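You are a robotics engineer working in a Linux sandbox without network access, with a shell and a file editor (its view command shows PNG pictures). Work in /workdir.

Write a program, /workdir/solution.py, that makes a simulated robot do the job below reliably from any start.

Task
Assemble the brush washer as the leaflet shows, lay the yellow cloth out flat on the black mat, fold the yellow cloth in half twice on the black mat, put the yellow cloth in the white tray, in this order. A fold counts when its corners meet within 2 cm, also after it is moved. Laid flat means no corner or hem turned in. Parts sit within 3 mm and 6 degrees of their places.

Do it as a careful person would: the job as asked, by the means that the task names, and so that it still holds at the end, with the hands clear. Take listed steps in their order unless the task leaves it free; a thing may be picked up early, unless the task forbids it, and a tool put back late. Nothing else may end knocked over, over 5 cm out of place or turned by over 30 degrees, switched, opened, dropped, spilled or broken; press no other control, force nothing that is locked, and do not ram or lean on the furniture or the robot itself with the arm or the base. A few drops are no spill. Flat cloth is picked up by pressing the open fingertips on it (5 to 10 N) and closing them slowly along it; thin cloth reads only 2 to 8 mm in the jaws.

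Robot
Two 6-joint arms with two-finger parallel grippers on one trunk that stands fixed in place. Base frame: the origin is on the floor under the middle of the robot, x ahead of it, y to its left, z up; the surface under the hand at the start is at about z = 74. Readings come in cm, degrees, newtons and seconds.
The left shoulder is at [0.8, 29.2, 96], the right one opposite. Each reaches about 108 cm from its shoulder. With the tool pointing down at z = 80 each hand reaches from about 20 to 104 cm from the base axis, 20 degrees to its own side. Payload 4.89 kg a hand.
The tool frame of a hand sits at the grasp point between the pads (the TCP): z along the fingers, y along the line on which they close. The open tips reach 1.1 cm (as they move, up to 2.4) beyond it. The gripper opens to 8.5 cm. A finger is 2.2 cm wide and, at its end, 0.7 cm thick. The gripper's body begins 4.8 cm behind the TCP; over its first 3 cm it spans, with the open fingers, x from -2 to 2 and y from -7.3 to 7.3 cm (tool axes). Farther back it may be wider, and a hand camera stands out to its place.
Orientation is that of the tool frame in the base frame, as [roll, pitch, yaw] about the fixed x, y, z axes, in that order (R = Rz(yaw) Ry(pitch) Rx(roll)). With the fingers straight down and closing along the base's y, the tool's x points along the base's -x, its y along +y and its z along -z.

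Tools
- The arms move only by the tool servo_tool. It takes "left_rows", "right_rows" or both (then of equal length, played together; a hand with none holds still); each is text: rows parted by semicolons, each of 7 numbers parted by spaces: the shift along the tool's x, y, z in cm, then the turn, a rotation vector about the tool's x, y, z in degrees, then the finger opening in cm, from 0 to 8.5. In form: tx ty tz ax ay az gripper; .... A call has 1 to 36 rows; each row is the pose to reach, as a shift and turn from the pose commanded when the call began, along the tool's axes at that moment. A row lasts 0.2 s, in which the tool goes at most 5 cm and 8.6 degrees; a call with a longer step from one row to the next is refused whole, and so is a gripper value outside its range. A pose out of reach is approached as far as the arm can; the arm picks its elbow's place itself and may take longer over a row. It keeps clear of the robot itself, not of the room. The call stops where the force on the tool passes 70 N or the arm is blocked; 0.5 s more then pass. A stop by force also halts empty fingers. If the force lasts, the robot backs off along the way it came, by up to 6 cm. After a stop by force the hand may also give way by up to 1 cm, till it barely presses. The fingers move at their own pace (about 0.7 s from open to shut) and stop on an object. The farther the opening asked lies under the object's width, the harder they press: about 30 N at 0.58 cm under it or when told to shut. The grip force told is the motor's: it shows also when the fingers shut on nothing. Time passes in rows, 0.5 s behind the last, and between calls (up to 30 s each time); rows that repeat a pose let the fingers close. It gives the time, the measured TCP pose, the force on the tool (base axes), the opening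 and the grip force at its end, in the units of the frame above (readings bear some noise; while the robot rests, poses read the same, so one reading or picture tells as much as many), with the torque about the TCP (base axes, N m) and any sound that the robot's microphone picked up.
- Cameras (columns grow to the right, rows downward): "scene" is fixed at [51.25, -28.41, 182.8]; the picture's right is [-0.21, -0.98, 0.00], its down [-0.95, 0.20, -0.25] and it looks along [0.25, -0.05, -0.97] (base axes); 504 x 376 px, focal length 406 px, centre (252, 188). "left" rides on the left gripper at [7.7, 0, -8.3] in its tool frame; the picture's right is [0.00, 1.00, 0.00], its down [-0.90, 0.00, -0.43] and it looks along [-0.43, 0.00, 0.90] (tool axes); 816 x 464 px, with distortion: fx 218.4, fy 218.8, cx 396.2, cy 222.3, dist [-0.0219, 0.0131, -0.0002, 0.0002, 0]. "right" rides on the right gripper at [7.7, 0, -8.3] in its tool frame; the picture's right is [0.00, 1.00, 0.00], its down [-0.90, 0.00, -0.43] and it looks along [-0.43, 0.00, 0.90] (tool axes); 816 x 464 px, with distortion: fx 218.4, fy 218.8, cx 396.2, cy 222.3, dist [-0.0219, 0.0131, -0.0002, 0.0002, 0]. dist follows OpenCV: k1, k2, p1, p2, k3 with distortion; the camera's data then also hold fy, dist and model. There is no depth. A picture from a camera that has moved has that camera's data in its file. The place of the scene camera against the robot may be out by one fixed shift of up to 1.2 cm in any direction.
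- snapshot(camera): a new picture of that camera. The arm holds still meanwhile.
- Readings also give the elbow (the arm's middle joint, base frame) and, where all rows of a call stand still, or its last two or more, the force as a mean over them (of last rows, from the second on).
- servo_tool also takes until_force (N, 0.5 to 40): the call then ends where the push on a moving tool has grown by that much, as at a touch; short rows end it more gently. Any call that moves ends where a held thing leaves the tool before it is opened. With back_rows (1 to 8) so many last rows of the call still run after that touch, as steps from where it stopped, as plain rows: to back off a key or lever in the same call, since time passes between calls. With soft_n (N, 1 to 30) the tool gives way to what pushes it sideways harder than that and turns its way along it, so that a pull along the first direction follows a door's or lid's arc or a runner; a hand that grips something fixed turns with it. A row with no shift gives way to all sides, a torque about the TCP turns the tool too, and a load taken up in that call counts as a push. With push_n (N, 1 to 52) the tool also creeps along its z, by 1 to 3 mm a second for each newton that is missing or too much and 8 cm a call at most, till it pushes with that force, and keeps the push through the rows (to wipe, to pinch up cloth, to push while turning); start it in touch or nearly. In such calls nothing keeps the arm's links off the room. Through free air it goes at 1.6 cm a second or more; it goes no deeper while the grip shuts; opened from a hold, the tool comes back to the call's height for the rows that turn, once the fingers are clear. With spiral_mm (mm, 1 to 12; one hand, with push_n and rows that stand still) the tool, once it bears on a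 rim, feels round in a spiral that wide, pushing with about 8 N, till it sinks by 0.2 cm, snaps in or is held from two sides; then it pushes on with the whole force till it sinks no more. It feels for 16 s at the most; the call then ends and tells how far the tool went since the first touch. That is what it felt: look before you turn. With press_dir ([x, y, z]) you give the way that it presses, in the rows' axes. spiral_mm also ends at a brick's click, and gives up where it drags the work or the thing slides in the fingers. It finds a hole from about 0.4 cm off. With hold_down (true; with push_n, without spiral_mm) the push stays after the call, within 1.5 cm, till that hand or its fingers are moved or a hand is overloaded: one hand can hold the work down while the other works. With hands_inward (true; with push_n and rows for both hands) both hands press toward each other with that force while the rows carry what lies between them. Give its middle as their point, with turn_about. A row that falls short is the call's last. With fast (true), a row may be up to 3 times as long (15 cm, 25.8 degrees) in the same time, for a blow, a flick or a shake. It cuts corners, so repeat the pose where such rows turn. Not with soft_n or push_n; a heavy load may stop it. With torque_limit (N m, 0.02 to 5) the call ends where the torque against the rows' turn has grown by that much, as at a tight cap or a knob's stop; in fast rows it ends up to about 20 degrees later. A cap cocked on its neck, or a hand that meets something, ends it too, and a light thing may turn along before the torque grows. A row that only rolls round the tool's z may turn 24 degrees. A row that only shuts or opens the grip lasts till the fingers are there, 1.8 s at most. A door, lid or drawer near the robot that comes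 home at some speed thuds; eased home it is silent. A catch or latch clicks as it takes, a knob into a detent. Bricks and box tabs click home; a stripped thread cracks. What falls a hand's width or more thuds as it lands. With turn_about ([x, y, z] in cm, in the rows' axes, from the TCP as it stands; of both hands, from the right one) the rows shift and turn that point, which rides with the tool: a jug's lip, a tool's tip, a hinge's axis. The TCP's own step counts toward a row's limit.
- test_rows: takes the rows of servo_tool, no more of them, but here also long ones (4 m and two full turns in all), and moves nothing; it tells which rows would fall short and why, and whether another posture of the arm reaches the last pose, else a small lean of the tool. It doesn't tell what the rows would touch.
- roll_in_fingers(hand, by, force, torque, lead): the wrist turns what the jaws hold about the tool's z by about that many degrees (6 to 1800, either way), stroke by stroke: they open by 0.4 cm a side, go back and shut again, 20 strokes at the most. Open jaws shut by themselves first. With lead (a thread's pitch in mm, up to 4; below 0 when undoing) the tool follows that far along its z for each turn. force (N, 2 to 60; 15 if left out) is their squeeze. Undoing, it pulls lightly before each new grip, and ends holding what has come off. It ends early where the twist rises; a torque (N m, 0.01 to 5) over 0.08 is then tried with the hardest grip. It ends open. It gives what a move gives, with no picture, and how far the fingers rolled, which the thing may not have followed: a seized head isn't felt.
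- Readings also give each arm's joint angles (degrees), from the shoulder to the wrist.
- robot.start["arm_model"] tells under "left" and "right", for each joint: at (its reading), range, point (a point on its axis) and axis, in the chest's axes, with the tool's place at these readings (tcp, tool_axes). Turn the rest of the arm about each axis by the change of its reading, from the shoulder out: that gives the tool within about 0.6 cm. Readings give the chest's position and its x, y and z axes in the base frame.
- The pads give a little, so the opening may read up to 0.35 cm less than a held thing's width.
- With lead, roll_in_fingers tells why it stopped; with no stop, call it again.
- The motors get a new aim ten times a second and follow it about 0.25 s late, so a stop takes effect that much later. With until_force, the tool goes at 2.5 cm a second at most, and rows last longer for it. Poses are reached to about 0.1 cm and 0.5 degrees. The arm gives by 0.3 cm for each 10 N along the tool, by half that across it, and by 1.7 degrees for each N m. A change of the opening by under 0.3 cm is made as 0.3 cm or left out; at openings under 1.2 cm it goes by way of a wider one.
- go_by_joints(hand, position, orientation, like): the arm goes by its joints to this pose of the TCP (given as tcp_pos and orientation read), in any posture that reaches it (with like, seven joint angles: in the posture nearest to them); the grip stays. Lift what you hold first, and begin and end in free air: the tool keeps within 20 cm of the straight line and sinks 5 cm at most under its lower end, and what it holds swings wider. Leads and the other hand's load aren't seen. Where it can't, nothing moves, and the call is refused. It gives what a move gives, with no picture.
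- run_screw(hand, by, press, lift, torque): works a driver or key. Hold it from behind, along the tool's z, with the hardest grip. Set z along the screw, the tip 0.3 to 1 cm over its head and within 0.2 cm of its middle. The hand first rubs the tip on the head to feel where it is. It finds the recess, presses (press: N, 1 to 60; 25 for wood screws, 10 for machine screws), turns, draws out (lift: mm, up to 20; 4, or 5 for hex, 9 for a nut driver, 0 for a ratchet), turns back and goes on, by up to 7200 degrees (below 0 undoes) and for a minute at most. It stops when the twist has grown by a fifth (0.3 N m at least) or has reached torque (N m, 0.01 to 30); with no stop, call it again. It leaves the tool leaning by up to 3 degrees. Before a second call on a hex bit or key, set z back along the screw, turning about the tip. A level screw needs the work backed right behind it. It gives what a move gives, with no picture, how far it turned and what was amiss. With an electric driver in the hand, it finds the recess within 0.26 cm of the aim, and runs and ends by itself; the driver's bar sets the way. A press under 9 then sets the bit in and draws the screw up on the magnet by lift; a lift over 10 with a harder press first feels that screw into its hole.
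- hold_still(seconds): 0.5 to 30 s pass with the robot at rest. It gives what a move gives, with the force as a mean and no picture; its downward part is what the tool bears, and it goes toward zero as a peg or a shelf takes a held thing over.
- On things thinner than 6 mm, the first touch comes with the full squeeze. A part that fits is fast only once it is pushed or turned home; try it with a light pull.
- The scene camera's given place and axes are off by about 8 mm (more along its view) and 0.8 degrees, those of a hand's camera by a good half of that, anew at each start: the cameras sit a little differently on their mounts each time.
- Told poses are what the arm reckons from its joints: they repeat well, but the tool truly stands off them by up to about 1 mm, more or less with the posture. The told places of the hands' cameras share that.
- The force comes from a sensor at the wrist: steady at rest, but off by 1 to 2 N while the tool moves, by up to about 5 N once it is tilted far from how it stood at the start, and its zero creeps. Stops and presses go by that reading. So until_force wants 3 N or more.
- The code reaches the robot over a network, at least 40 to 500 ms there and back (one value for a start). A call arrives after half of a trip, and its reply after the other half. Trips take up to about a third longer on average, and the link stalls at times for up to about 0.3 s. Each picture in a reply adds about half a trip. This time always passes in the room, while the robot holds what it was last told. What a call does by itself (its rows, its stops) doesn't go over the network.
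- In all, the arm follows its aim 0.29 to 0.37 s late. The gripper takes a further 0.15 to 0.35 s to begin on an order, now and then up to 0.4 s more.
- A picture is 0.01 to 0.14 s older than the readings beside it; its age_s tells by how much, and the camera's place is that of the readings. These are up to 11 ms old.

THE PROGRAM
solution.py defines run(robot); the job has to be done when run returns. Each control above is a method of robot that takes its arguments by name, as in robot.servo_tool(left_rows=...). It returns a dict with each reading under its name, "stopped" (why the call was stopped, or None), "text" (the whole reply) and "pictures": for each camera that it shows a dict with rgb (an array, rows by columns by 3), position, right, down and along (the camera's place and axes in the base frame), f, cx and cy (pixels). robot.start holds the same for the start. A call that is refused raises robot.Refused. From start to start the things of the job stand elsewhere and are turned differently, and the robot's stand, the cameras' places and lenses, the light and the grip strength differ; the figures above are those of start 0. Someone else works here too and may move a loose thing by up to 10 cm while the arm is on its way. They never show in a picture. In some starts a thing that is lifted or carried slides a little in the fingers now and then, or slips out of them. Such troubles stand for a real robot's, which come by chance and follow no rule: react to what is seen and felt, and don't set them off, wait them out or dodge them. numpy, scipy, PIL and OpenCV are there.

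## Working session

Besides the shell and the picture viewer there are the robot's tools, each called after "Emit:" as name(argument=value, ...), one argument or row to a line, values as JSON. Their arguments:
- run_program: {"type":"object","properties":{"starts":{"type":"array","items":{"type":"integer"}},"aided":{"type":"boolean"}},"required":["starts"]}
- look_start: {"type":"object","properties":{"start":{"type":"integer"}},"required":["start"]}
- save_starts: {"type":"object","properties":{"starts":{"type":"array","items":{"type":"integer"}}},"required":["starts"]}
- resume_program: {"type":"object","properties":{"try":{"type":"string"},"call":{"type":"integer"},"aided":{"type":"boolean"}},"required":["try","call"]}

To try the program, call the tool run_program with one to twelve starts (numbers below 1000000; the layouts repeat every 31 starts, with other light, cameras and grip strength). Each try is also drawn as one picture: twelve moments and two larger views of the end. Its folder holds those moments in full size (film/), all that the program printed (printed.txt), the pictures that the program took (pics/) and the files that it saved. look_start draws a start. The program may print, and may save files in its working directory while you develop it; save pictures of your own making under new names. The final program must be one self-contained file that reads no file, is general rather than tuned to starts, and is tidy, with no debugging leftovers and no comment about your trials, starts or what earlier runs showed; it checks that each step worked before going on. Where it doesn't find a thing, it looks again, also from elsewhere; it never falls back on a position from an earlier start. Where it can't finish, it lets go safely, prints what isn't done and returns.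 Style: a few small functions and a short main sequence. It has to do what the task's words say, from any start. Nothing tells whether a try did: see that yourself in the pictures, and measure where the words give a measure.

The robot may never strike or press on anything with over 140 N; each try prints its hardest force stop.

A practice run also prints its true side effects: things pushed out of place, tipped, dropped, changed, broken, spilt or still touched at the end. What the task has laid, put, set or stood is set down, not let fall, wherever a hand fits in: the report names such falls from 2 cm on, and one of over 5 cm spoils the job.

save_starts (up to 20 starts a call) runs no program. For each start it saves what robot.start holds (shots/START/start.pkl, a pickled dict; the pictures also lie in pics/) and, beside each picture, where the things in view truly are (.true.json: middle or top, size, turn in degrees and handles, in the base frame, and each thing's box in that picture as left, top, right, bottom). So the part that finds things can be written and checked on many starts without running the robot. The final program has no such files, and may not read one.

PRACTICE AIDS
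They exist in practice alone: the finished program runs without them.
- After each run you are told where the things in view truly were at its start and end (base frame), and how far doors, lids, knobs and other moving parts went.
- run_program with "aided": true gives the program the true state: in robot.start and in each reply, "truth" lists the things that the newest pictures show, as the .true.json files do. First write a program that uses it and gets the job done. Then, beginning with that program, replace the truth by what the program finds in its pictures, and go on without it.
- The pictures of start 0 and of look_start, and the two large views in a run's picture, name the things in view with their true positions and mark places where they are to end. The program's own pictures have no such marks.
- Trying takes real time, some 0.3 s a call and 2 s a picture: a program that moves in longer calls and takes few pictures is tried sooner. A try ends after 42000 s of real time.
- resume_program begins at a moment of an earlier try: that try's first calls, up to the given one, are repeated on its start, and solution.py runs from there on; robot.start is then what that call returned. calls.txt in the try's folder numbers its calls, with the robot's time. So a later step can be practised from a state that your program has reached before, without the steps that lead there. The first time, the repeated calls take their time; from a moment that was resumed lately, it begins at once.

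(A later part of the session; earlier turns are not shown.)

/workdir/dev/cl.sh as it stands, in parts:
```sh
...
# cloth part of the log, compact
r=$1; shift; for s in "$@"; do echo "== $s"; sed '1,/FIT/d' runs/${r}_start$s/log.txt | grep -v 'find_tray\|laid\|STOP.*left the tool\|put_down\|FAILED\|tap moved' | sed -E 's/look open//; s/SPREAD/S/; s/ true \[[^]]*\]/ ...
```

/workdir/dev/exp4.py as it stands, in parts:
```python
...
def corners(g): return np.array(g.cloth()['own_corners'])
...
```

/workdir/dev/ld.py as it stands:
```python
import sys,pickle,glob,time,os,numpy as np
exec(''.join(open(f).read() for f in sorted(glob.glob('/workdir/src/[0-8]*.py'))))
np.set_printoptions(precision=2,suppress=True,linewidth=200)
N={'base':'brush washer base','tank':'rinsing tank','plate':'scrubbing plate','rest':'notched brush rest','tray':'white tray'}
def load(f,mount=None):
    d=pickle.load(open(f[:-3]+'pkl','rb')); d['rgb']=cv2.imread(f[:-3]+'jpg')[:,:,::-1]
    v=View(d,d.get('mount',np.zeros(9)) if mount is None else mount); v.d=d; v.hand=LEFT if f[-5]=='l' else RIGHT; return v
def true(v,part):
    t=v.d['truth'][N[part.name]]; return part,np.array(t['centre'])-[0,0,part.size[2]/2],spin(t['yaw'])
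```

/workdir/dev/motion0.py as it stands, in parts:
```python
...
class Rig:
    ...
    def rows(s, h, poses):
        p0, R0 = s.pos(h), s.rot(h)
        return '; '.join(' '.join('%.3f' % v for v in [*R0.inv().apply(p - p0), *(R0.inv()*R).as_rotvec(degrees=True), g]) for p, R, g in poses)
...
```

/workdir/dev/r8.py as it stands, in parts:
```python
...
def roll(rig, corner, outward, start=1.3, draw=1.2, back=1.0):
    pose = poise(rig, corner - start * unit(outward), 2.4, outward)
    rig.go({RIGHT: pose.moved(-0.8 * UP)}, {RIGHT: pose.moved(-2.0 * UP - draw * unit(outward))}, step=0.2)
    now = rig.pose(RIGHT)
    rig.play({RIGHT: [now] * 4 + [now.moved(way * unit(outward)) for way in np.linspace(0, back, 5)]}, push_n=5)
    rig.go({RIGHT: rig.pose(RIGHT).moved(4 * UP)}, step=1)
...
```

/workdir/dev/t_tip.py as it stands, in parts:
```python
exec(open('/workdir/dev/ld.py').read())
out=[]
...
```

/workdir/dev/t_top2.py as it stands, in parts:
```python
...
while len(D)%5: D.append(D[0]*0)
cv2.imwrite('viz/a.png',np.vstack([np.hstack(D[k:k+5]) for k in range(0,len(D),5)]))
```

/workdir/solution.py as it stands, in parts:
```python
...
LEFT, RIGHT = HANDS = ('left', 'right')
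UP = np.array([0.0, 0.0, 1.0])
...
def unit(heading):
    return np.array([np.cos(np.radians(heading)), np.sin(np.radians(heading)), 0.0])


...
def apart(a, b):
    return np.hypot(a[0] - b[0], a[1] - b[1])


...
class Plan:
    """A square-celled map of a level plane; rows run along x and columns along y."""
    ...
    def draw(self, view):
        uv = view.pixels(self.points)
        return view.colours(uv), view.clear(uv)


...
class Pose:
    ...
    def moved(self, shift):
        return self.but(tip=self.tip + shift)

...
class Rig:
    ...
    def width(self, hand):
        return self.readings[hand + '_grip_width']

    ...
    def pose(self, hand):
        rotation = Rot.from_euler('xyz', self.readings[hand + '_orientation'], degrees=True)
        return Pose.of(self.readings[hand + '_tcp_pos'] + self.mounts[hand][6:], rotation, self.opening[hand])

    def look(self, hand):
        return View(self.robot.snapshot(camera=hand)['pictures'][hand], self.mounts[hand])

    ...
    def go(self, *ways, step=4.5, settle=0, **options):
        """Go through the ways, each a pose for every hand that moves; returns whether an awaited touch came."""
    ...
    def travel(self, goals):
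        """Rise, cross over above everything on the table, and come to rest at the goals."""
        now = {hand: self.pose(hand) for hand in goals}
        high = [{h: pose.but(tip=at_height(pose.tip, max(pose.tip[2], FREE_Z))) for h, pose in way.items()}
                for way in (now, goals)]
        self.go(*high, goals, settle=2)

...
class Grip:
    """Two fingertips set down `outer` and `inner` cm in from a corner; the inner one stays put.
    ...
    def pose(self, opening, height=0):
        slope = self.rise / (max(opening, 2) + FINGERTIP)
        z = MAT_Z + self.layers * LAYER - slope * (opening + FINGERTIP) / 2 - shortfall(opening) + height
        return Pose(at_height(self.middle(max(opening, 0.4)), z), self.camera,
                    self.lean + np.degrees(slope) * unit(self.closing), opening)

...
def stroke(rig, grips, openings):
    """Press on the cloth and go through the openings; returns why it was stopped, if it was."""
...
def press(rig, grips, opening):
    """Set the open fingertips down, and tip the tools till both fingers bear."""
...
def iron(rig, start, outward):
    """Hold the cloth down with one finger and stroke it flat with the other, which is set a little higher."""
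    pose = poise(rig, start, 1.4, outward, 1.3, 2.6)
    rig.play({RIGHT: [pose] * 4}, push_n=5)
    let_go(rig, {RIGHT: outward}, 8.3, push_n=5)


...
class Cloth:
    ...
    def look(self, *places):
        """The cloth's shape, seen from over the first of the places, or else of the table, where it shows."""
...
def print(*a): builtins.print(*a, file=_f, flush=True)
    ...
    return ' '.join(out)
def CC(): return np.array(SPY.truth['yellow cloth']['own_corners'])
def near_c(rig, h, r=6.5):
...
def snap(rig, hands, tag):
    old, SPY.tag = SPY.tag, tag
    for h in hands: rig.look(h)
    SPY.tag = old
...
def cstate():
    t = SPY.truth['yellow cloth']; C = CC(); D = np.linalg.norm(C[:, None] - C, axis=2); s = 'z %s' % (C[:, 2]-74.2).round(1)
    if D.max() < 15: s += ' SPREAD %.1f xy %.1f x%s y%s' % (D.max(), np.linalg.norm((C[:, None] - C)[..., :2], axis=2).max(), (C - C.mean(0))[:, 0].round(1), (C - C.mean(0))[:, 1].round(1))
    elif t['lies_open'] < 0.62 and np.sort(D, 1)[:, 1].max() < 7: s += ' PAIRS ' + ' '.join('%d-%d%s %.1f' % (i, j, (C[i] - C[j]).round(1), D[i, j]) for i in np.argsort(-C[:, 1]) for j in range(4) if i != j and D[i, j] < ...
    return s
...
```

```bash
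cd /workdir; for s in 33 34 35 37 41 44 45 51 55 36 38 53; do echo "== $s $(grep -h FIT runs/034_start$s/log.txt | cut -c1-200)"; grep -h 'Trying\|CRASH\|FAILED\|CAPPED\|not neat' runs/034_start$s/log.txt | grep -v FAILED | cut -c1-120; grep -h -B1 -A3 DONE runs/034_start$s/log.txt | grep look | sed -E 's/look open//; s/sides //; s/  +/ /g' | cut -c1-170; done
```

```text
== 33 t229 FIT tank[ 0. -0.  0.] 0 t0 plate[ 0.  -0.   0.1] 0 t0 rest[-0.03  0.    0.15] 0 t0 VAR 1
Trying again: the fingers did not catch every layer
#260 t593 0.25 share 0.25 [13.9 13.6 15.3 15.4] z [0.8 1.6 1.4 1. ] SPREAD 1.0 xy 0.6 x[ 0.3 -0.3 -0.2 0. ] y[-0.1 -0.1 0. 0.2]
#262 t595 0.25 share 0.25 [14. 13.8 15.2 15.4] z [0.8 1.6 1.4 1. ] SPREAD 1.0 xy 0.6 x[ 0.3 -0.3 -0.2 0. ] y[-0.1 -0.1 0. 0.2]
#273 t615 0.25 share 0.25 [13.7 13.8 15.3 15.3] z [0.6 1.1 1. 0.6] SPREAD 0.9 xy 0.7 x[ 0.4 -0.3 -0.2 0.1] y[-0. -0.2 0.1 0.2]
== 34 t236 FIT tank[ 0. -0.  0.] 0 t0 plate[-0.1 -0.   0.1] 0 t0 rest[-0.03  0.    0.15] 0 t0 VAR 3
Trying again: the plate has moved
#275 t589 0.24 share 0.24 [13.7 13.9 15.5 15. ] z [0.4 1.9 1.4 0.5] SPREAD 1.6 xy 0.5 x[ 0.3 -0.2 -0.1 0. ] y[ 0. -0.2 0.1 0. ]
#277 t591 0.24 share 0.24 [13.7 14. 15.4 14.9] z [0.4 1.9 1.4 0.5] SPREAD 1.6 xy 0.5 x[ 0.3 -0.2 -0.1 0. ] y[ 0. -0.2 0.1 0. ]
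#287 t608 0.24 share 0.24 [13.8 13.8 15.3 15.2] z [0.3 1.2 0.9 0.4] SPREAD 1.0 xy 0.4 x[ 0.3 -0.1 -0.1 -0. ] y[-0.1 -0.2 0.1 0.1]
== 35 t323 FIT tank[ 0.  -0.1  0. ] 0 t0 plate[0.1 0.  0.1] 0 t0 rest[-0.03 -0.1   0.15] 0 t0 VAR 3
Trying again: the plate did not go home
#284 t707 0.26 share 0.25 [14.7 14.4 15.1 14.8] z [0.5 2.1 1.6 0.5] SPREAD 1.8 xy 0.8 x[ 0.4 0.1 -0.1 -0.3] y[ 0.1 -0.6 0.2 0.1]
#286 t710 0.26 share 0.25 [14.7 14.3 15.1 14.9] z [0.5 2.1 1.6 0.5] SPREAD 1.8 xy 0.8 x[ 0.4 0.1 -0.1 -0.3] y[ 0.1 -0.6 0.2 0.1]
#297 t731 0.26 share 0.25 [14.7 14.3 15. 14.9] z [0.4 1.2 1. 0.4] SPREAD 1.1 xy 0.9 x[ 0.3 -0.1 -0.1 -0.2] y[ 0.1 -0.6 0.3 0.1]
== 37 t282 FIT tank[0.06 0.05 0.  ] 0 t0 plate[0.14 0.11 0.1 ] 0 t0 rest[-0.    0.02  0.15] 0 t0 VAR 0
Trying again: the tank has moved
Trying again: the plate has moved
Trying again: the fingers did not catch both hems in one crease
The fold is not neat; the cloth is opened again.
#365 t804 0.26 share 0.25 [14.7 14. 15.3 15.2] z [0.8 1.7 1.4 0.3] SPREAD 1.8 xy 1.2 x[ 0.2 -0.6 -0. 0.5] y[ 0.2 0.2 -0.2 -0.2]
#367 t806 0.26 share 0.25 [14.8 13.9 15.3 15.3] z [0.8 1.7 1.4 0.3] SPREAD 1.8 xy 1.2 x[ 0.2 -0.6 -0. 0.5] y[ 0.2 0.2 -0.2 -0.2]
#379 t826 0.26 share 0.25 [14.9 14.1 15.2 15.1] z [0.7 0.9 1.1 0.3] SPREAD 1.3 xy 1.2 x[ 0.2 -0.5 -0.2 0.6] y[ 0.4 0.2 -0.4 -0.1]
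== 41 t199 FIT tank[-0. -0.  0.] 0 t0 plate[-0.  -0.1  0.1] 0 t0 rest[-0.03  0.    0.15] -1 t0 VAR 1
#224 t491 0.26 share 0.25 [14.6 14. 14.9 14.8] z [0.3 1.6 0.8 0.5] SPREAD 1.4 xy 0.6 x[ 0.2 0.1 0.1 -0.2] y[ 0.1 -0.4 0.2 0.1]
#226 t493 0.26 share 0.25 [14.6 14.1 14.9 14.8] z [0.3 1.6 0.8 0.5] SPREAD 1.4 xy 0.6 x[ 0.2 0.1 0.1 -0.2] y[ 0.1 -0.4 0.2 0.1]
#237 t511 0.26 share 0.25 [14.6 14.1 14.9 14.9] z [0.3 1.2 0.5 0.4] SPREAD 0.9 xy 0.4 x[ 0.1 0.1 0. -0.2] y[ 0. -0.2 0. 0.1]
== 44 t352 FIT tank[0.1  0.03 0.  ] 0 t0 plate[0.1  0.03 0.1 ] 0 t0 rest[-0.03  0.02  0.15] -1 t0 VAR 0
Trying again: the base was not gripped
Trying again: the rest did not go home
#303 t709 0.25 share 0.25 [13.9 13.4 15.7 15.6] z [0.3 1.8 0.9 0.5] SPREAD 1.8 xy 1.1 x[ 0.6 -0.3 -0.5 0.1] y[-0. -0.3 0.2 0.2]
#305 t712 0.25 share 0.25 [14. 13.4 15.7 15.6] z [0.3 1.8 0.9 0.5] SPREAD 1.8 xy 1.1 x[ 0.6 -0.3 -0.5 0.1] y[-0. -0.3 0.2 0.2]
#316 t732 0.26 share 0.25 [14.7 13.8 15.3 15.4] z [0.3 1.2 0.8 0.3] SPREAD 1.3 xy 1.2 x[ 0.6 -0.3 -0.5 0.2] y[-0.2 -0.4 0.2 0.2]
== 45 t222 FIT tank[0.02 0.   0.  ] 0 t0 plate[0.02 0.   0.1 ] -1 t0 rest[-0.08  0.    0.15] 0 t0 VAR 0
#313 t726 0.26 share 0.25 [14.6 13.9 15.4 15.1] z [0.8 0.6 0.4 0.4] SPREAD 1.1 xy 1.0 x[ 0.2 -0.1 -0.3 0.2] y[-0.5 0.4 0.4 -0.3]
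#315 t728 0.26 share 0.25 [14.5 13.9 15.5 15.1] z [0.8 0.6 0.4 0.4] SPREAD 1.1 xy 1.0 x[ 0.2 -0.1 -0.3 0.2] y[-0.5 0.4 0.4 -0.3]
#326 t749 0.26 share 0.25 [14.6 14. 15.3 14.9] z [0.6 0.5 0.4 0.3] SPREAD 1.1 xy 1.1 x[ 0.1 -0.1 -0.3 0.2] y[-0.5 0.4 0.5 -0.3]
== 51 t230 FIT tank[0.1 0.  0. ] 0 t0 plate[0.1 0.  0.1] 0 t0 rest[ 0.07 -0.    0.15] 0 t0 VAR 0
#238 t579 0.25 share 0.24 [13.8 13.5 15.5 15.2] z [0.3 1.8 1.4 0.4] SPREAD 1.8 xy 1.1 x[ 0.6 -0.4 -0.4 0.1] y[-0.1 -0.2 0.4 -0. ]
#240 t582 0.25 share 0.24 [13.8 13.4 15.5 15.3] z [0.3 1.8 1.4 0.4] SPREAD 1.8 xy 1.1 x[ 0.6 -0.4 -0.4 0.1] y[-0.1 -0.2 0.4 -0. ]
#250 t602 0.26 share 0.25 [14.5 13.8 15.2 15.2] z [0.3 1.2 0.8 0.3] SPREAD 1.3 xy 1.1 x[ 0.6 -0.3 -0.3 0.2] y[-0.2 -0.3 0.4 0. ]
== 55 t249 FIT tank[ 0.   -0.03  0.  ] 0 t0 plate[-0.1  -0.04  0.1 ] 0 t0 rest[-0.03 -0.04  0.15] 1 t0 VAR 2
#241 t604 0.26 share 0.25 [14.7 13.8 15.2 15.2] z [0.3 1.9 1.2 0.3] SPREAD 1.8 xy 1.0 x[ 0.5 0.1 -0.2 -0.4] y[-0.1 -0.4 0.3 0.3]
#243 t607 0.26 share 0.25 [14.7 13.7 15.3 15.2] z [0.3 1.9 1.2 0.3] SPREAD 1.8 xy 1.0 x[ 0.5 0.1 -0.2 -0.4] y[-0.1 -0.4 0.3 0.3]
#253 t627 0.26 share 0.25 [14.8 13.9 15.2 15.1] z [0.3 1.1 1. 0.3] SPREAD 1.0 xy 0.9 x[ 0.4 0.1 -0.2 -0.4] y[-0.2 -0. 0.2 0.2]
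== 36 t211 FIT tank[0. 0. 0.] 0 t0 plate[0.1 0.1 0.1] 0 t0 rest[-0.03 -0.    0.15] 0 t0 VAR 0
#235 t514 0.25 share 0.25 [14.7 13.9 14.9 15. ] z [0.3 1.3 0.7 0.5] SPREAD 1.1 xy 0.6 x[ 0.2 0. -0.1 -0.2] y[-0. -0.3 0.3 0.1]
#237 t516 0.25 share 0.25 [14.6 14.2 14.9 14.8] z [0.3 1.3 0.7 0.5] SPREAD 1.1 xy 0.6 x[ 0.2 0. -0.1 -0.2] y[-0. -0.3 0.3 0.1]
#247 t534 0.26 share 0.25 [14.7 14.4 14.9 14.8] z [0.3 0.9 0.5 0.4] SPREAD 0.7 xy 0.6 x[ 0.1 0.3 -0.1 -0.2] y[-0.1 -0.2 0.2 0. ]
== 38 t190 FIT tank[-0.02  0.    0.  ] 0 t0 plate[-0.16 -0.03  0.1 ] 0 t0 rest[-0.   -0.02  0.15] 0 t0 VAR 1
#247 t566 0.26 share 0.25 [14.3 13.5 15.2 15.3] z [0.3 1.7 1.3 0.3] SPREAD 1.6 xy 1.0 x[ 0.6 -0.2 -0.3 -0.1] y[-0.2 -0.2 0.2 0.1]
#249 t568 0.26 share 0.24 [14.4 13.5 15.1 15.3] z [0.3 1.7 1.3 0.3] SPREAD 1.6 xy 1.0 x[ 0.6 -0.2 -0.3 -0.1] y[-0.2 -0.2 0.2 0.1]
#260 t588 0.26 share 0.25 [14.5 13.8 15.1 15.1] z [0.3 0.8 0.5 0.3] SPREAD 0.9 xy 0.8 x[ 0.5 -0.3 -0.1 -0.1] y[-0.2 -0.1 0.3 0.2]
== 53 t174 FIT tank[0.03 0.04 0.  ] 0 t0 plate[0.16 0.08 0.1 ] 0 t0 rest[-0.06 -0.09  0.15] 0 t0 VAR 1
#271 t550 0.26 share 0.25 [14.8 14.2 15.1 14.7] z [0.7 0.3 2.5 1.3] SPREAD 2.3 xy 1.2 x[ 0.2 0.5 -0.2 -0.3] y[ 0.5 -0.2 -0.6 0.2]
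#273 t552 0.26 share 0.25 [15. 14.2 15. 14.9] z [0.7 0.3 2.5 1.3] SPREAD 2.3 xy 1.2 x[ 0.2 0.5 -0.2 -0.3] y[ 0.5 -0.2 -0.6 0.2]
#285 t571 0.26 share 0.25 [14.9 14.2 15. 14.8] z [0.7 0.3 2. 1.3] SPREAD 1.9 xy 1.4 x[ 0.2 0.5 -0.3 -0.3] y[ 0.6 -0.3 -0.7 0.4]
```

```bash
cd /workdir && for s in 33 34 35 37 41 44 45 51 55 36 38 53; do echo "== $s $(grep -ho 'VAR.*' runs/034_start$s/log.txt)"; grep -h 'look open\|spread\|fetch\|iron\|unroll\|uncurl\|ridge' runs/034_start$s/log.txt | sed -E 's/look open//; s/sides \[[^]]*\]//; s/  +/ /g; s/\[ /[/g; s/ \]/]/g; s/ x\[.*//; s/PAIRS.*//; s/ t[0-9]+//; s/^#[0-9]+ (spread|fetch|iron|unroll|uncurl).*/~\1/; s/share //' | head -n -3 | tr '\n' '|' | sed -E 's/\|([^~])/\n\1/g' | cut -c1-130; echo; done
```

```text
== 33 VAR 1
#93 0.28 0.29 z [0.1 0.1 0.1 0.2]|~fetch
#108 0.41 0.41 z [0.1 2.3 0.3 0.5]|~spread
#135 0.99 1.02 miss [0.1 0.4 0.2 2.2] true [0.3 0.2 0.1 3.8] z [0.1 0.2 0.1 1.7] [0 1 2 3]|~iron
#142 1.00 1.02 miss [0.3 0.3 0.2 0.4] true [0.3 0.1 0.1 1.4] z [0.1 0.2 0.1 1.5] [0 1 2 3]|~uncurl
#153 1.00 1.02 miss [0.1 0.6 0.2 0.4] true [0.3 0.3 0.1 1.4] z [0.1 0.1 0.1 1.5] [0 1 2 3]|~iron
#160 1.00 1.02 miss [0.2 0.6 0.2 0.3] true [0.3 0.3 0.1 1.4] z [0.1 0.1 0.1 1.5] [0 1 2 3]|~unroll
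#166 1.00 1.03 miss [0.3 0.4 0.2 0.3] true [0.4 0.2 0.1 1.3] z [0.1 0.2 0.1 1.5] [0 1 2 3]
#187 0.51 0.52 z [0.2 0.3 0.2 0.2] 
#202 0.48 0.48 z [0.3 0.3 0.2 0.1] 
#224 ridge w0.39 slack 6.2
#232 0.26 0.26 z [0.5 1.2 1. 0.3] SPREAD 1.4 xy 1.3
#238 0.26 0.25 z [0.5 1.2 1. 0.5] SPREAD 1.0 xy 0.7|

== 34 VAR 3
#108 0.29 0.31 z [0.1 0.1 0.1 0.1]|~fetch
#123 0.45 0.45 z [0.1 1.7 0.1 0.6]|~spread
#152 1.00 1.02 miss [0.1 0.6 -0.3 1.5] true [0.1 0.8 -0.1 2.2] z [0.1 1.1 0.6 1.1] [0 1 2 3]|~iron|~iron
#164 1.00 1.02 miss [0.2 0.1 -0.2 1.7] true [0.1 0.3 -0.1 2.1] z [0.1 1.1 0.4 1.] [0 1 2 3]|~iron
#171 1.00 1.02 miss [0.1 -0. -0.2 1.1] true [-0. 0.3 -0.1 1.5] z [0.1 1.1 0.5 0.2] [0 1 2 3]|~unroll
#177 1.00 1.03 miss [0.2 0. -0.1 0.9] true [-0. 0.3 -0. 1.5] z [0.1 1.1 0.5 0.9] [0 1 2 3]|~uncurl
#187 1.00 1.02 miss [0.1 0.1 -0.2 0.9] true [-0.1 -0.1 0. 1.5] z [0.1 0.4 0.5 0.9] [0 1 2 3]|~uncurl
#200 1.00 1.02 miss [0.2 0.1 0.3 0.9] true [0.1 -0.1 0.6 1.5] z [0.1 0.4 0.7 0.9] [0 1 2 3]
#218 0.49 0.52 z [0.8 0.5 0.1 0.7] 
#238 ridge w0.55 slack 5.9
#246 0.27 0.26 z [0.2 1.6 0.8 0.1] SPREAD 1.7 xy 0.8
#252 0.26 0.26 z [0.1 1.6 1. 0.1] SPREAD 1.6 xy 0.5|

== 35 VAR 3
#124 0.31 0.31 z [0.1 0.1 0.1 0.2]|~fetch
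#138 0.42 0.43 z [0.1 1.8 0.1 0.8]|~spread
#166 0.98 1.00 miss [0.3 0.3 0.5 1.5] true [0.1 0.5 0.6 2.1] z [0.1 1.1 0.4 1.] [0 1 2 3]|~iron
#173 0.99 1.01 miss [0.3 0.3 0.5 0.8] true [0.2 0.5 0.6 1.2] z [0.1 1.1 0.3 0.2] [0 1 2 3]|~unroll
#179 1.00 1.02 miss [0.2 0.3 0.5 0.4] true [0.1 0.5 0.5 0.9] z [0.1 1.1 0.3 0.6] [0 1 2 3]|~uncurl
#191 1.00 1.02 miss [0.2 0.5 0.4 0.4] true [0. 0.3 0.6 0.9] z [0.1 0.5 0.4 0.6] [0 1 2 3]|~uncurl
#201 1.00 1.02 miss [0.2 0.4 0.7 0.3] true [0.1 0.3 0.7 0.8] z [0.1 0.5 0.3 0.6] [0 1 2 3]|~iron
#208 1.00 1.02 miss [0.2 0.4 0.2 0.3] true [0.1 0.2 0.4 0.8] z [0.1 0.5 0.6 0.6] [0 1 2 3]
#227 0.50 0.52 z [0.7 0.6 0.2 0.6] 
#248 ridge w0.44 slack 6.0
#256 0.27 0.26 z [0.4 1.7 1.1 0.1] SPREAD 1.7 xy 1.0
#262 0.27 0.26 z [0.2 1.9 1. 0.1] SPREAD 2.0 xy 0.9|

== 37 VAR 0
#119 0.36 0.36 z [0.1 0.1 0.1 0.3]|~spread
#148 0.96 0.99 miss [0.1 0.3 -1. 1.9] true [-0. 0.3 0.6 2.6] z [0.1 0.8 2.3 1.1] [0 1 2 3]|~iron
#157 0.97 1.00 miss [0. 0.2 -0.9 1.1] true [-0. 0.3 0.6 1.5] z [0.1 0.8 2.3 0.1] [0 1 2 3]|~unroll
#165 0.97 1.00 miss [0. 0.2 -1. 0.7] true [-0. 0.3 0.5 1.1] z [0.1 0.8 2.3 0.6] [0 1 2 3]|~unroll
#173 0.97 1.00 miss [0.1 0.2 -1. 0.6] true [-0. 0.3 0.5 1.] z [0.1 0.8 2.3 0.6] [0 1 2 3]|~uncurl
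#185 0.98 1.00 miss [-0. 0.4 -0.9 0.5] true [-0.1 0.2 0.6 0.9] z [0.1 0.4 2.4 0.6] [0 1 2 3]
#203 0.51 0.51 z [0.6 0.7 0.1 0.5] 
#228 0.44 0.44 z [0.7 0.6 0.1 0.5] |~spread
#256 0.97 1.00 miss [0.9 0.4 3.1 1.2] true [1. 0.2 6.1 3.1] z [0.5 0.1 1.1 2.9] [3 2 1 0]|~iron|~iron|~iron
#273 0.97 1.00 miss [0.2 0.2 3.5 0.3] true [0.2 -0.1 6.6 1.4] z [0.4 0.1 0.8 2.] [3 2 1 0]|~iron
#280 0.97 1.01 miss [0.1 0.2 1.4 0.3] true [0.2 -0. 2.1 1.5] z [0.4 0.1 1.5 2.] [3 2 1 0]|~uncurl
#290 0.97 1.01 miss [-0.1 0.5 1.4 0.3] true [0.1 0.2 2. 1.5] z [0.4 0.1 1.5 2.] [3 2 1 0]
#308 0.51 0.51 z [0.1 0.6 0.9 0.5] 
#328 ridge w0.45 slack 6.4
#336 0.26 0.26 z [0.7 0.9 1.2 0.1] SPREAD 1.8 xy 1.4
#342 0.26 0.25 z [0.4 1. 1.2 0.1] SPREAD 1.3 xy 0.9|

== 41 VAR 1
#92 0.31 0.31 z [0.1 0.1 0.1 0.1]|~spread
#123 0.98 1.01 miss [0.1 0.4 1.3 1.8] true [-0.1 0.3 2.7 2.3] z [0.1 0.4 1.9 1.2] [0 1 2 3]|~iron|~iron
#135 0.98 1.02 miss [0.1 0.3 -0.1 0.9] true [-0.1 0.2 0.9 1.1] z [0.1 0.4 1.8 0.2] [0 1 2 3]|~unroll
#141 0.99 1.02 miss [0.1 0.3 0.1 0.5] true [-0.1 0.2 1. 1.] z [0.1 0.4 1.8 0.8] [0 1 2 3]|~uncurl
#151 0.99 1.02 miss [0.1 0.4 -0.1 0.5] true [-0.1 0.3 1. 1.1] z [0.1 0.1 1.8 0.8] [0 1 2 3]
#169 0.51 0.51 z [0.7 0.4 0.1 0.5] 
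#188 ridge w0.48 slack 6.0
#196 0.27 0.26 z [0.2 1.2 0.2 0.1] SPREAD 1.2 xy 0.6
#202 0.27 0.26 z [0.1 1.2 0.2 0.1] SPREAD 1.2 xy 0.6|

== 44 VAR 0
#141 0.33 0.33 z [0.1 0.1 0.1 0.1]|~fetch
#156 0.42 0.42 z [0.1 0.1 0.1 0.7]|~spread
#188 1.00 1.01 miss [0.1 0.6 0.4 1.8] true [-0.3 0.7 1. 2.4] z [0.1 1.1 0.9 1.] [0 1 2 3]|~iron|~iron
#200 1.00 1.02 miss [0.1 0.4 0.4 1.1] true [-0.2 0.5 1. 1.5] z [0.1 1. 0.9 0.1] [0 1 2 3]|~unroll
#206 1.00 1.02 miss [0.1 0.4 0.4 0.5] true [-0.3 0.5 1. 1.] z [0.1 1. 0.9 0.7] [0 1 2 3]|~uncurl
#216 1.00 1.02 miss [0. 0.9 0.4 0.5] true [-0.4 0.6 1. 1.] z [0.1 0.2 1. 0.7] [0 1 2 3]|~unroll
#222 1.00 1.02 miss [0. 0.4 0.4 0.6] true [-0.4 0.2 0.9 1.1] z [0.1 0.4 1. 0.7] [0 1 2 3]|~unroll
#228 1.00 1.03 miss [0.1 0.3 0.4 0.6] true [-0.3 0.2 0.9 1.1] z [0.1 0.4 1. 0.6] [0 1 2 3]
#249 0.49 0.51 z [0.7 0.8 0.1 0.5] 
#267 ridge w0.40 slack 6.6
#275 0.26 0.26 z [0.1 1.4 0.5 0.2] SPREAD 1.9 xy 1.5
#281 0.26 0.26 z [0.1 1.7 0.4 0.1] SPREAD 1.7 xy 0.9|

== 45 VAR 0
#93 0.29 0.29 z [0.1 0.1 0.1 0.2]|~fetch
#119 0.38 0.39 z [0.1 2.6 0.1 1.8]|~spread
#151 0.77 0.79 z [1.4 1.1 0.4 1.5]|~fetch
#166 0.78 0.79 z [1.1 1.1 0.4 0.9]|~spread
#185 0.76 0.78 z [1.3 1.1 0.1 1.8]|~spread
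#213 0.79 0.80 z [1.4 1.5 0.1 1.4]|~spread
#231 0.99 1.02 miss [0.4 0.2 0.3 -0.2] true [0.2 -0.2 0.8 0.5] z [0.1 0.1 1. 0.9] [3 0 1 2]|~uncurl
#241 0.99 1.02 miss [0.4 0.4 0.3 -0.1] true [0.2 -0. 0.8 0.6] z [0.1 0.1 1. 0.9] [3 0 1 2]
#260 0.51 0.50 z [0.2 0.1 0.1 0.1] 
#278 ridge w0.44 slack 6.4
#286 0.26 0.26 z [0.6 0.1 0.1 0.1] SPREAD 1.5 xy 1.4
#292 0.26 0.26 z [0.6 0.2 0.1 0.1] SPREAD 1.0 xy 0.9|

== 51 VAR 0
#93 0.31 0.33 z [0.1 0.1 0.1 0.3]|~fetch
#109 0.47 0.47 z [0.1 2.9 0.1 0.8]|~spread
#130 0.97 1.00 miss [0.2 0.4 0.6 1.5] true [0.1 0.4 0.8 2.1] z [0.1 0.9 0.5 1.] [0 1 2 3]|~iron|~iron
#144 1.00 1.02 miss [0.2 0.4 0.3 0.5] true [-0. 0.4 0.4 1.] z [0.1 0.9 0.4 0.3] [0 1 2 3]|~uncurl
#156 1.00 1.02 miss [0.2 0.6 0.2 0.5] true [-0. 0.4 0.4 1.] z [0.1 0.5 0.4 0.3] [0 1 2 3]|~iron
#165 1.00 1.02 miss [0. 0.4 0.3 0.5] true [-0.1 0.2 0.4 1.] z [0.1 0.5 0.5 0.3] [0 1 2 3]
#183 0.49 0.52 z [1.6 0.7 0.2 1.] 
#204 ridge w0.53 slack 6.1
#212 0.26 0.26 z [0.1 1.9 1.3 0.1] SPREAD 1.9 xy 1.0
#218 0.26 0.26 z [0.1 2.4 1.2 0.1] SPREAD 2.4 xy 0.7|

== 55 VAR 2
#93 0.33 0.34 z [0.4 0.1 0.1 0.2]|~fetch
#108 0.44 0.44 z [0.5 0.1 0.1 0.6]|~spread
#126 1.00 1.00 miss [0.2 0.4 -0.7 1.6] true [-0. 0.3 -0.4 2.1] z [0.1 0.8 0.7 1.] [0 1 2 3]|~iron
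#135 1.00 1.01 miss [0.3 0.4 -0.3 0.4] true [-0. 0.3 -0. 1.] z [-0.1 0.8 0.6 0.2] [0 1 2 3]|~uncurl
#147 1.00 1.01 miss [0.3 0.7 -0.2 0.5] true [-0.1 0.4 -0. 1.] z [0. 0.3 0.6 0.2] [0 1 2 3]|~iron
#156 1.00 1.02 miss [0.3 0.4 -0.3 0.5] true [-0.1 0.2 -0. 1.] z [0. 0.5 0.6 0.2] [0 1 2 3]|~uncurl
#168 1.00 1.01 miss [0.2 0.5 -0. 0.5] true [-0.1 0.3 0.5 1.] z [0. 0.5 0.9 0.2] [0 1 2 3]
#187 0.50 0.51 z [1.4 0.8 0.1 1.] 
#205 ridge w0.43 slack 6.3
#213 0.26 0.26 z [0.1 1.7 1. 0.1] SPREAD 2.0 xy 1.5
#219 0.26 0.26 z [0.1 1.6 1.1 0.1] SPREAD 1.7 xy 1.1|

== 36 VAR 0
#93 0.32 0.33 z [0.2 0.1 0.1 0.1]|~fetch
#108 0.42 0.42 z [0.1 3. 0.1 0.1]|~spread
#140 0.96 0.99 miss [0.4 0.3 -0.1 2.1] true [0.4 0.2 0.3 3.8] z [0.1 0.8 1. 1.5] [0 1 2 3]|~iron
#147 0.97 1.00 miss [0.5 0.2 -0.3 0.5] true [0.4 0.2 0.2 1.6] z [0.1 0.8 1. 1.7] [0 1 2 3]|~uncurl
#159 0.97 1.00 miss [0.5 0.5 -0.2 0.5] true [0.3 0.2 0.2 1.6] z [0.1 0.3 1. 1.7] [0 1 2 3]
#180 0.51 0.51 z [0.7 0.5 0.1 0.1] 
#198 ridge w0.49 slack 6.0
#206 0.26 0.26 z [0.1 1.2 0.6 0.5] SPREAD 1.2 xy 0.9
#212 0.26 0.26 z [0.1 0.9 0.2 0.1] SPREAD 1.1 xy 0.7|

== 38 VAR 1
#82 0.30 0.30 z [0.1 0.1 0.1 0.3]|~fetch
#96 0.42 0.41 z [0.1 2.5 0.1 1.6]|~spread
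#127 0.99 1.01 miss [0.4 0.3 0.6 1.6] true [0.3 0.4 0.6 2.1] z [0.1 1.1 0.3 0.7] [0 1 2 3]|~iron|~iron
#139 1.00 1.02 miss [0.4 0.3 0.3 0.8] true [0.3 0.5 0.1 0.7] z [0.1 1.1 0.2 0.1] [0 1 2 3]|~unroll
#145 1.00 1.02 miss [0.4 0.4 0.2 0.8] true [0.3 0.5 0.1 0.7] z [0.1 1.1 0.2 0.1] [0 1 2 3]|~unroll
#151 1.00 1.02 miss [0.4 0.3 0.2 0.9] true [0.3 0.5 0. 0.8] z [0.1 1.1 0.2 0.1] [0 1 2 3]|~uncurl
#161 1.00 1.02 miss [0.2 0.6 0.4 1.] true [0.2 0.4 0.2 1.] z [0.1 0.4 0.2 0.1] [0 1 2 3]|~iron
#168 1.00 1.02 miss [0.2 0.5 0.2 1.] true [0.2 0.2 0.1 1.] z [0.1 0.4 0.2 0.1] [0 1 2 3]
#186 0.52 0.52 z [0.9 0.8 0.6 0.7] 
#209 ridge w0.48 slack 6.0
#217 0.26 0.26 z [0.1 1.4 0.6 0.1] SPREAD 1.5 xy 1.2
#223 0.26 0.26 z [0.2 1.2 0.6 0.1] SPREAD 1.3 xy 0.9|

== 53 VAR 1
#83 0.29 0.30 z [0.1 0.1 0.1 0.3]|~fetch
#98 0.41 0.41 z [0.1 2.7 0.1 0.7]|~spread
#128 0.93 0.95 miss [0.1 0.5 0.7 2.2] true [0.3 0.6 1.4 3.] z [0.7 0.9 1.2 1.1] [0 1 2 3]|~iron|~iron
#140 0.97 0.99 miss [0. 0.4 0.1 1.3] true [0.2 0.5 0.9 1.8] z [0.7 0.9 1.6 0.2] [0 1 2 3]|~unroll
#146 0.98 1.00 miss [0.1 0.5 0.1 0.9] true [0.2 0.6 0.8 1.5] z [0.6 0.9 1.4 0.8] [0 1 2 3]|~unroll
#152 0.97 1.00 miss [0.1 0.4 0.1 1.3] true [0.2 0.6 0.7 2.] z [0.6 0.9 1.4 0.8] [0 1 2 3]|~spread
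#171 0.99 1.01 miss [0.4 0.2 1.5 0.1] true [0.6 0.3 1.9 1.4] z [0.9 0.7 0.9 2.1] [1 2 3 0]|~iron
#178 0.99 1.01 miss [0.3 0.2 1.5 0.2] true [0.6 0.3 1.6 1.2] z [0.9 0.8 0.1 1.7] [1 2 3 0]|~iron
#185 0.99 1.01 miss [0.2 0.2 1.5 0.] true [0.6 0.3 1.5 1.1] z [0.9 0.8 0.1 1.7] [1 2 3 0]|~uncurl
#195 0.99 1.02 miss [0.3 0.5 1.4 0.1] true [0.7 0.5 1.5 1.1] z [0.9 0.5 0.1 1.7] [1 2 3 0]
#213 0.50 0.51 z [0.1 1.1 2. 0.7] 
#235 ridge w0.44 slack 6.3
#243 0.26 0.26 z [0.5 0.1 2.5 1.] SPREAD 2.9 xy 1.7
#249 0.26 0.26 z [0.5 0.1 2.5 1.2] SPREAD 2.6 xy 1.2|
```

View /workdir/runs/034_start53/film.png

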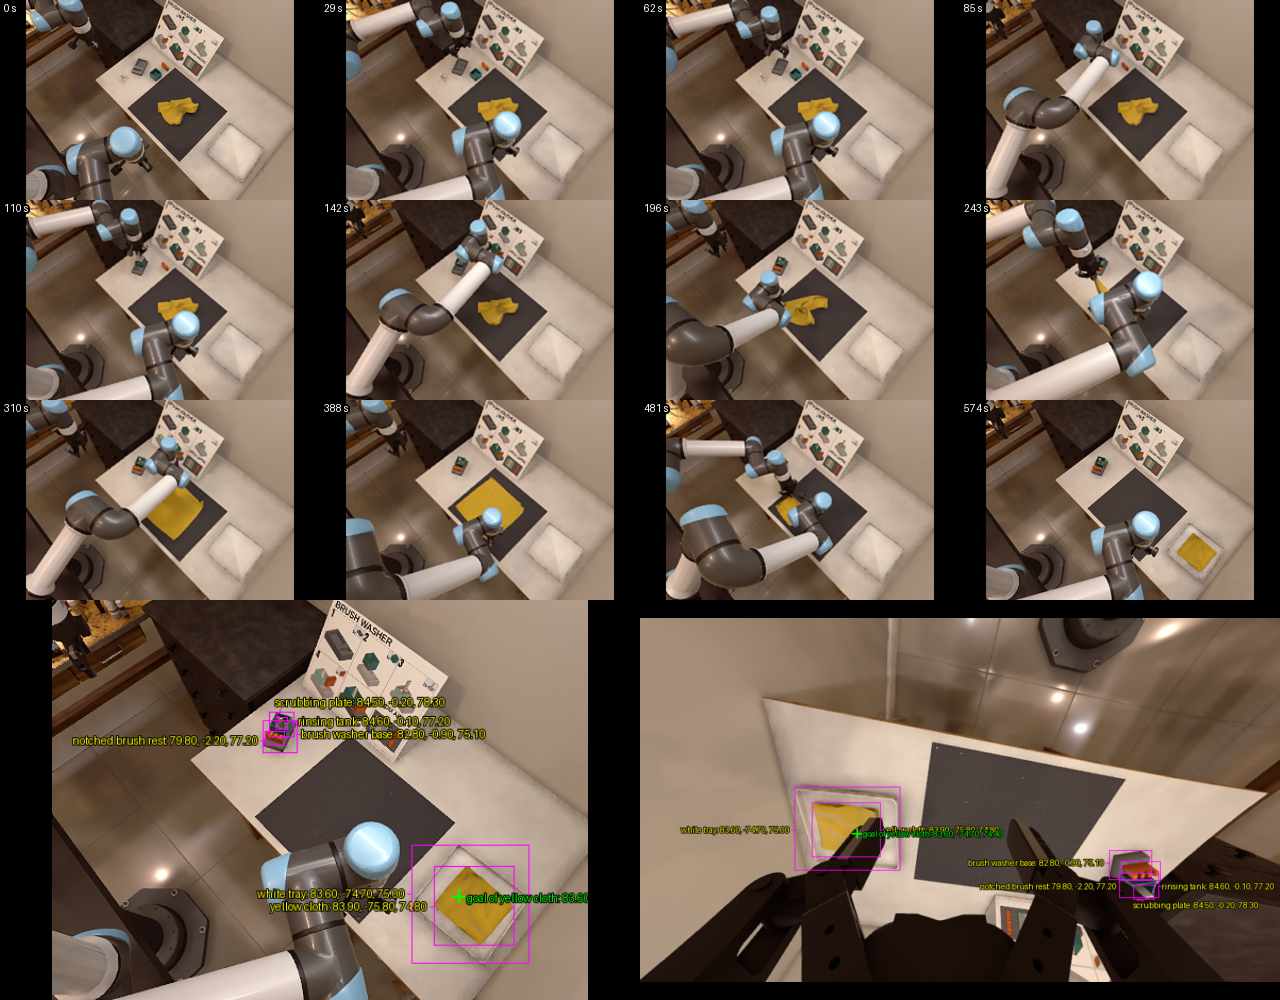

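```bash
cd /workdir && cat src/*.py > solution.py && cat > dev/prefold.py <<'E'
exec(open('dev/ld.py').read())
run=sys.argv[1]; rows=[]
for s in sys.argv[2:]:
    F=sorted(glob.glob('runs/%s_start%s/*_look_r.jpg'%(run,s))); last=None
    for f in F:
        d=pickle.load(open(f[:-3]+'pkl','rb'))
        if d['cloth']['lies_open']>0.9: last=f
    v=load(last); C=np.array(v.d['cloth']['own_corners']); m=C.mean(0)
    plan=Plan(m[:2]-18,m[:2]+18,74.35,0.085); im=plan.draw(v)[0][::-1,::-1].copy()
    im=np.clip(im*(200/np.percentile(im[...,0],80)),0,255).astype(np.uint8)
    for i,c in enumerate(C):
        p=(im.shape[0]-1-(c[:2]-plan.low)/plan.cell).astype(int); cv2.circle(im,(int(p[1]),int(p[0])),2,(255,0,0),-1); cv2.putText(im,'%.1f'%(c[2]-74.2),(int(np.clip(p[1]-10,0,390)),int(p[0]+(-12 if p[0]<200 else 22))),0,0.45,(255,255,255),1)
    cv2.putText(im,s,(190,210),0,0.7,(0,0,0),2); rows.append(im[:423,:423]); print(s,last[-16:],v.d['call'])
while len(rows)%3: rows.append(rows[0]*0)
cv2.imwrite('viz/a.png',np.vstack([np.hstack(rows[i:i+3]) for i in range(0,len(rows),3)])[:,:,::-1])
E
python3 dev/prefold.py 034 33 36 37 41 53 34
```

```text
33 3/036_look_r.jpg 166
36 6/034_look_r.jpg 159
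37 7/075_look_r.jpg 290
41 1/032_look_r.jpg 151
53 3/042_look_r.jpg 195
34 4/045_look_r.jpg 200
```

View /workdir/viz/a.png

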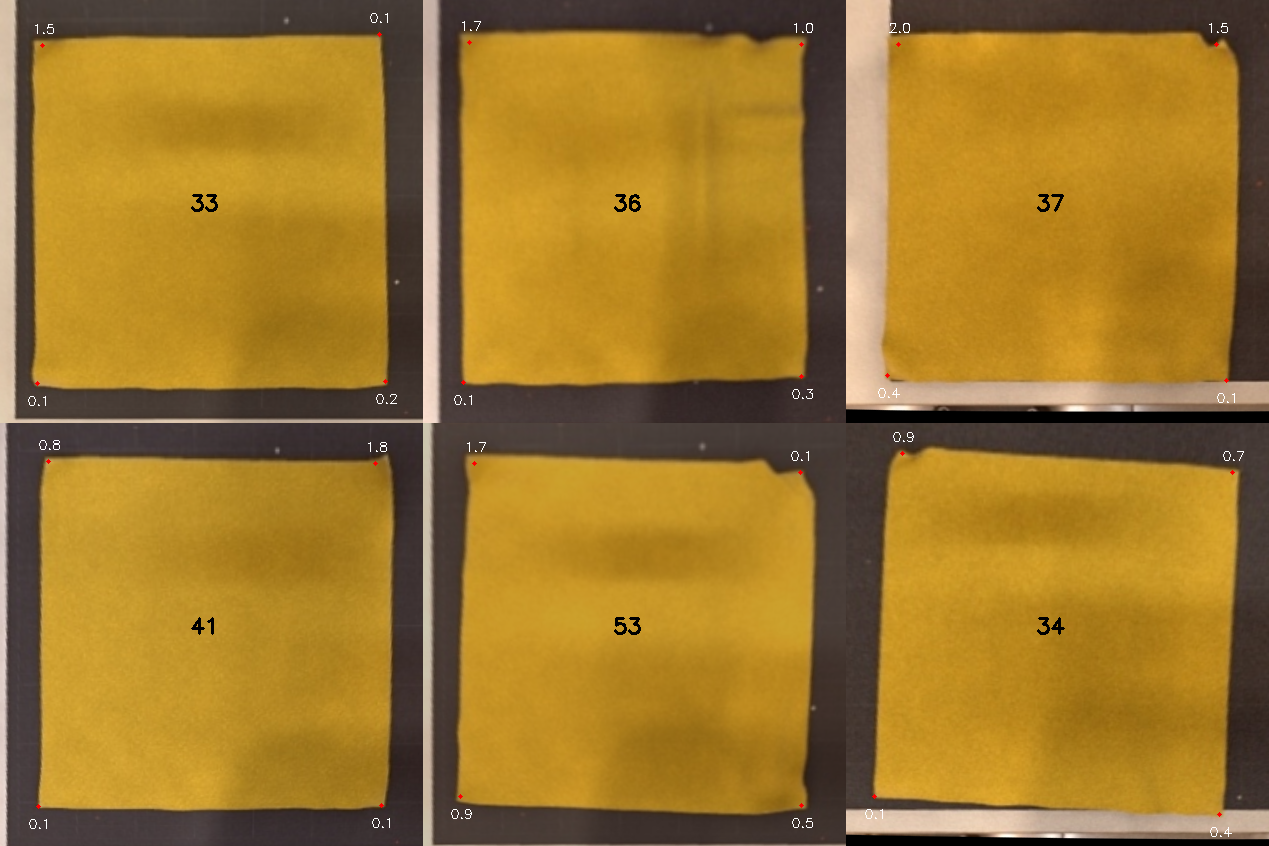

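```bash
cd /workdir && cat dev/res.sh; cat > dev/r10.py <<'E'
def st(tag):
    C = CC(); m = (C[0] + C[1] + C[2]) ; fourth = C[0] + C[2] - C[1]
    print('#%d %s diag %.2f %.2f sides %s z %s moved %s' % (SPY.n, tag, apart(C[0], C[2]), apart(C[1], C[3]), np.linalg.norm((C - np.roll(C, -1, 0))[:, :2], axis=1).round(1), (C[:, 2] - 74.2).round(1), (C - C0)[0, :2].round(1)))
def arch(rig, corner, outward, by, outer, inner, wipe=0):
    grip = Grip(RIGHT, corner, outward + 180, 180, outer, inner); o = grip.opening
    rig.travel({RIGHT: grip.pose(o, 3)})
    press(rig, {RIGHT: grip}, o); snap(rig, [RIGHT], 'pressed'); st('  pressed')
    stroke(rig, {RIGHT: grip}, [*np.linspace(o, o - by, int(by / 0.39) + 1)[1:], o - by, o - by]); snap(rig, [RIGHT], 'arch'); st('  arched w%.2f' % rig.width(RIGHT))
    stroke(rig, {RIGHT: grip}, [*np.linspace(o - by, o + wipe, int((by + wipe) / 0.39) + 1)[1:], o + wipe, o + wipe])
    rig.go({RIGHT: rig.pose(RIGHT).moved(4 * UP)}, step=1); snap(rig, [RIGHT], 'after'); st('arch %.1f %.1f %.1f' % (by, outer, inner))
def run(robot):
    global C0
    s, rig, c = resumed(robot)
    shape = c.look(); C0 = CC(); st('begin')
    iron(rig, shape.corners[3] - 6.5 * unit(shape.outward[3]), shape.outward[3]); shape = c.look(); st('iron')
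    arch(rig, shape.corners[3], shape.outward[3], 1.3, 1.6, 5.6); shape = c.look()
    arch(rig, shape.corners[3], shape.outward[3], 2.0, 1.4, 5.6); shape = c.look()
    arch(rig, shape.corners[2], shape.outward[2], 1.3, 1.4, 5.6); shape = c.look()
E
dev/res.sh dev/r10.py 029_start24 && tail -32 solution.py | head -14
```

```text
#!/bin/bash
# res.sh body.py : build a resume program; MOUNTS by start id taken from the given runs
python3 - "$@" <<'P'
import sys,glob,pickle,numpy as np
M={}
for r in sys.argv[2:]:
    s=int(r.split('start')[1]); m={}
    for h in('left','right'): m[h]=pickle.load(open(sorted(glob.glob('runs/%s/*_%s.pkl'%(r,h[0])))[-1],'rb'))['mount'].round(4).tolist()
    d=[pickle.load(open(f,'rb')) for f in sorted(glob.glob('runs/%s/*.pkl'%r))]
    M[s]=(m,[x['readings'][h+'_tcp_pos'] for x in d for h in ['right']])
src=''.join(open(f).read() for f in sorted(glob.glob('src/[0-6]*.py'))+['dev/spy.py','dev/trC.py'])
src+='''
MOUNTS = %r
def resumed(robot):
    global SPY; SPY = Spy(robot); rig = Rig(SPY); p = np.array(robot.start['right_tcp_pos'])
    s = min(MOUNTS, key=lambda s: np.linalg.norm(np.array(MOUNTS[s][1]) - p, axis=1).min()); print('start', s)
    for h in HANDS:
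        rig.mounts[h][:] = MOUNTS[s][0][h]
        if rig.width(h) < 1.1: rig.opening[h] = 0
    return s, rig, Cloth(rig, np.array([83.8 if s == 23 else 78.8, -37.7 if s in (14, 19, 22, 30) else -32.7, 0]))
''' % M
open('solution.py','w').write(src+open(sys.argv[1]).read())
P
def fold(c, *a):
    if c.span() < 18: snap(c.rig, [LEFT], 'ridge'); print('#%d ridge w%.2f slack %.1f' % (SPY.n, c.rig.width(LEFT), CLOTH - np.ptp(CC()[:, 1])))
    return _fold(c, *a)
Cloth.fold = fold
trace(Cloth, 'second_fold', None, 'f2')

MOUNTS = {24: ({'left': [0.1029, -0.2829, -0.5779, -0.1054, -0.1416, 0.1364, 0.0948, -0.0913, 0.0087], 'right': [0.2022, 0.564, -0.1223, -0.283, -0.1851, 0.0074, -0.0948, 0.0913, 0.0222]}, [[79.0, -32.99, 102.39], [72.02, -38.49, 94.37], [74.1, -24.51, 99.31], [69.98, -6.5, 89.4], [69.96, -2.46, 91.42], [85.06, -2.46, 93.36], [59.87, -54.97, 100.33], [60.04, -54.97, 100.37], [59.96, -55.08, 100.35], [60.0, -54.96, 100.38], [60.0, -54.96, 100.37], [83.37, -30.94, 101.75], [67.19, -28.76, 82.56], [68.68, -30.41, 77.89], [83.26, -30.75, 101.68], [68.77, -41.45, 82.51], [68.77, -41.45, 82.51], [69.09, -39.44, 77.8], [69.09, -39.44, 77.8], [83.26, -30.8, 101.67], [83.26, -30.79, 101.71], [76.53, -41.13, 82.63], [76.53, -41.13, 82.63], [76.39, -41.11, 77.8], [76.39, -41.11, 77.8], [73.94, -41.18, 77.58], [73.94, -41.18, 77.58], [83.17, -30.91, 101.69], [76.98, -27.7, 82.82], [75.12, -27.75, 78.32], [76.67, -27.71, 78.14], [77.24, -27.79, 78.03], [77.62, -27.73, 78.18], [78.22, -27.7, 78.09], [78.64, -27.63, 78.1], [78.65, -27.63, 78.11], [73.91, -29.94, 77.85], [73.91, -29.94, 77.85], [83.21, -30.71, 101.67], [59.82, -17.04, 76.77], [83.25, -30.89, 101.62], [83.36, -30.75, 101.65], [84.88, -65.84, 100.54], [75.95, -65.79, 100.57], [70.99, -65.79, 100.59], [75.1, -29.25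, 82.82], [75.28, -26.53, 78.41], [79.68, -76.26, 78.07], [86.18, -65.68, 101.63]])}
def resumed(robot):
    global SPY; SPY = Spy(robot); rig = Rig(SPY); p = np.array(robot.start['right_tcp_pos'])
    s = min(MOUNTS, key=lambda s: np.linalg.norm(np.array(MOUNTS[s][1]) - p, axis=1).min()); print('start', s)
    for h in HANDS:
        rig.mounts[h][:] = MOUNTS[s][0][h]
        if rig.width(h) < 1.1: rig.opening[h] = 0
    return s, rig, Cloth(rig, np.array([83.8 if s == 23 else 78.8, -37.7 if s in (14, 19, 22, 30) else -32.7, 0]))
```

Emit:
resume_program(
  try="029_start24",
  call=56,
  aided=true,
)

```text
start 24: the program ran to its end; ended at 184 s after 48 calls; force stops 0; side effects: none; picture: runs/035_start24/film.png
truly, at the start (base frame, cm): brush washer base middle [62.8, -8.1, 75.1], turned -179.0 degrees; rinsing tank middle [79.1, -2.5, 76.2], turned -82.0 degrees; scrubbing plate middle [69.9, 11.1, 76.9], turned 108.0 degrees; notched brush rest middle [69.4, 0.4, 76.0], turned 97.0 degrees; yellow cloth middle [79.3, -35.6, 76.0], its own corners [[78.9, -32.8, 74.6], [84.4, -36.6, 74.3], [73.1, -44.7, 74.3], [66.3, -28.5, 74.4]], 33% lying open; black mat top [78.8, -32.7, 74.2], turned -90.0 degrees; white tray top [81.8, -70.2, 74.4], turned -83.0 degrees; white tray middle [81.8, -70.2, 75.0], turned -83.0 degrees
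truly, at the end (base frame, cm): brush washer base middle [62.8, -8.1, 75.1], turned -179.0 degrees; rinsing tank middle [79.1, -2.5, 76.2], turned -82.0 degrees; scrubbing plate middle [69.9, 11.1, 76.9], turned 108.0 degrees; notched brush rest middle [69.4, 0.4, 76.0], turned 97.0 degrees; yellow cloth middle [77.1, -27.8, 74.3], its own corners [[63.0, -12.5, 74.3], [62.2, -41.5, 75.1], [90.9, -42.5, 75.1], [91.5, -15.0, 74.3]], 99% lying open; black mat top [78.8, -32.7, 74.2], turned -90.0 degrees; white tray top [81.8, -70.2, 74.4], turned -83.0 degrees; brush washer leaflet middle [111.2, -19.9, 87.3], turned -84.0 degrees
```

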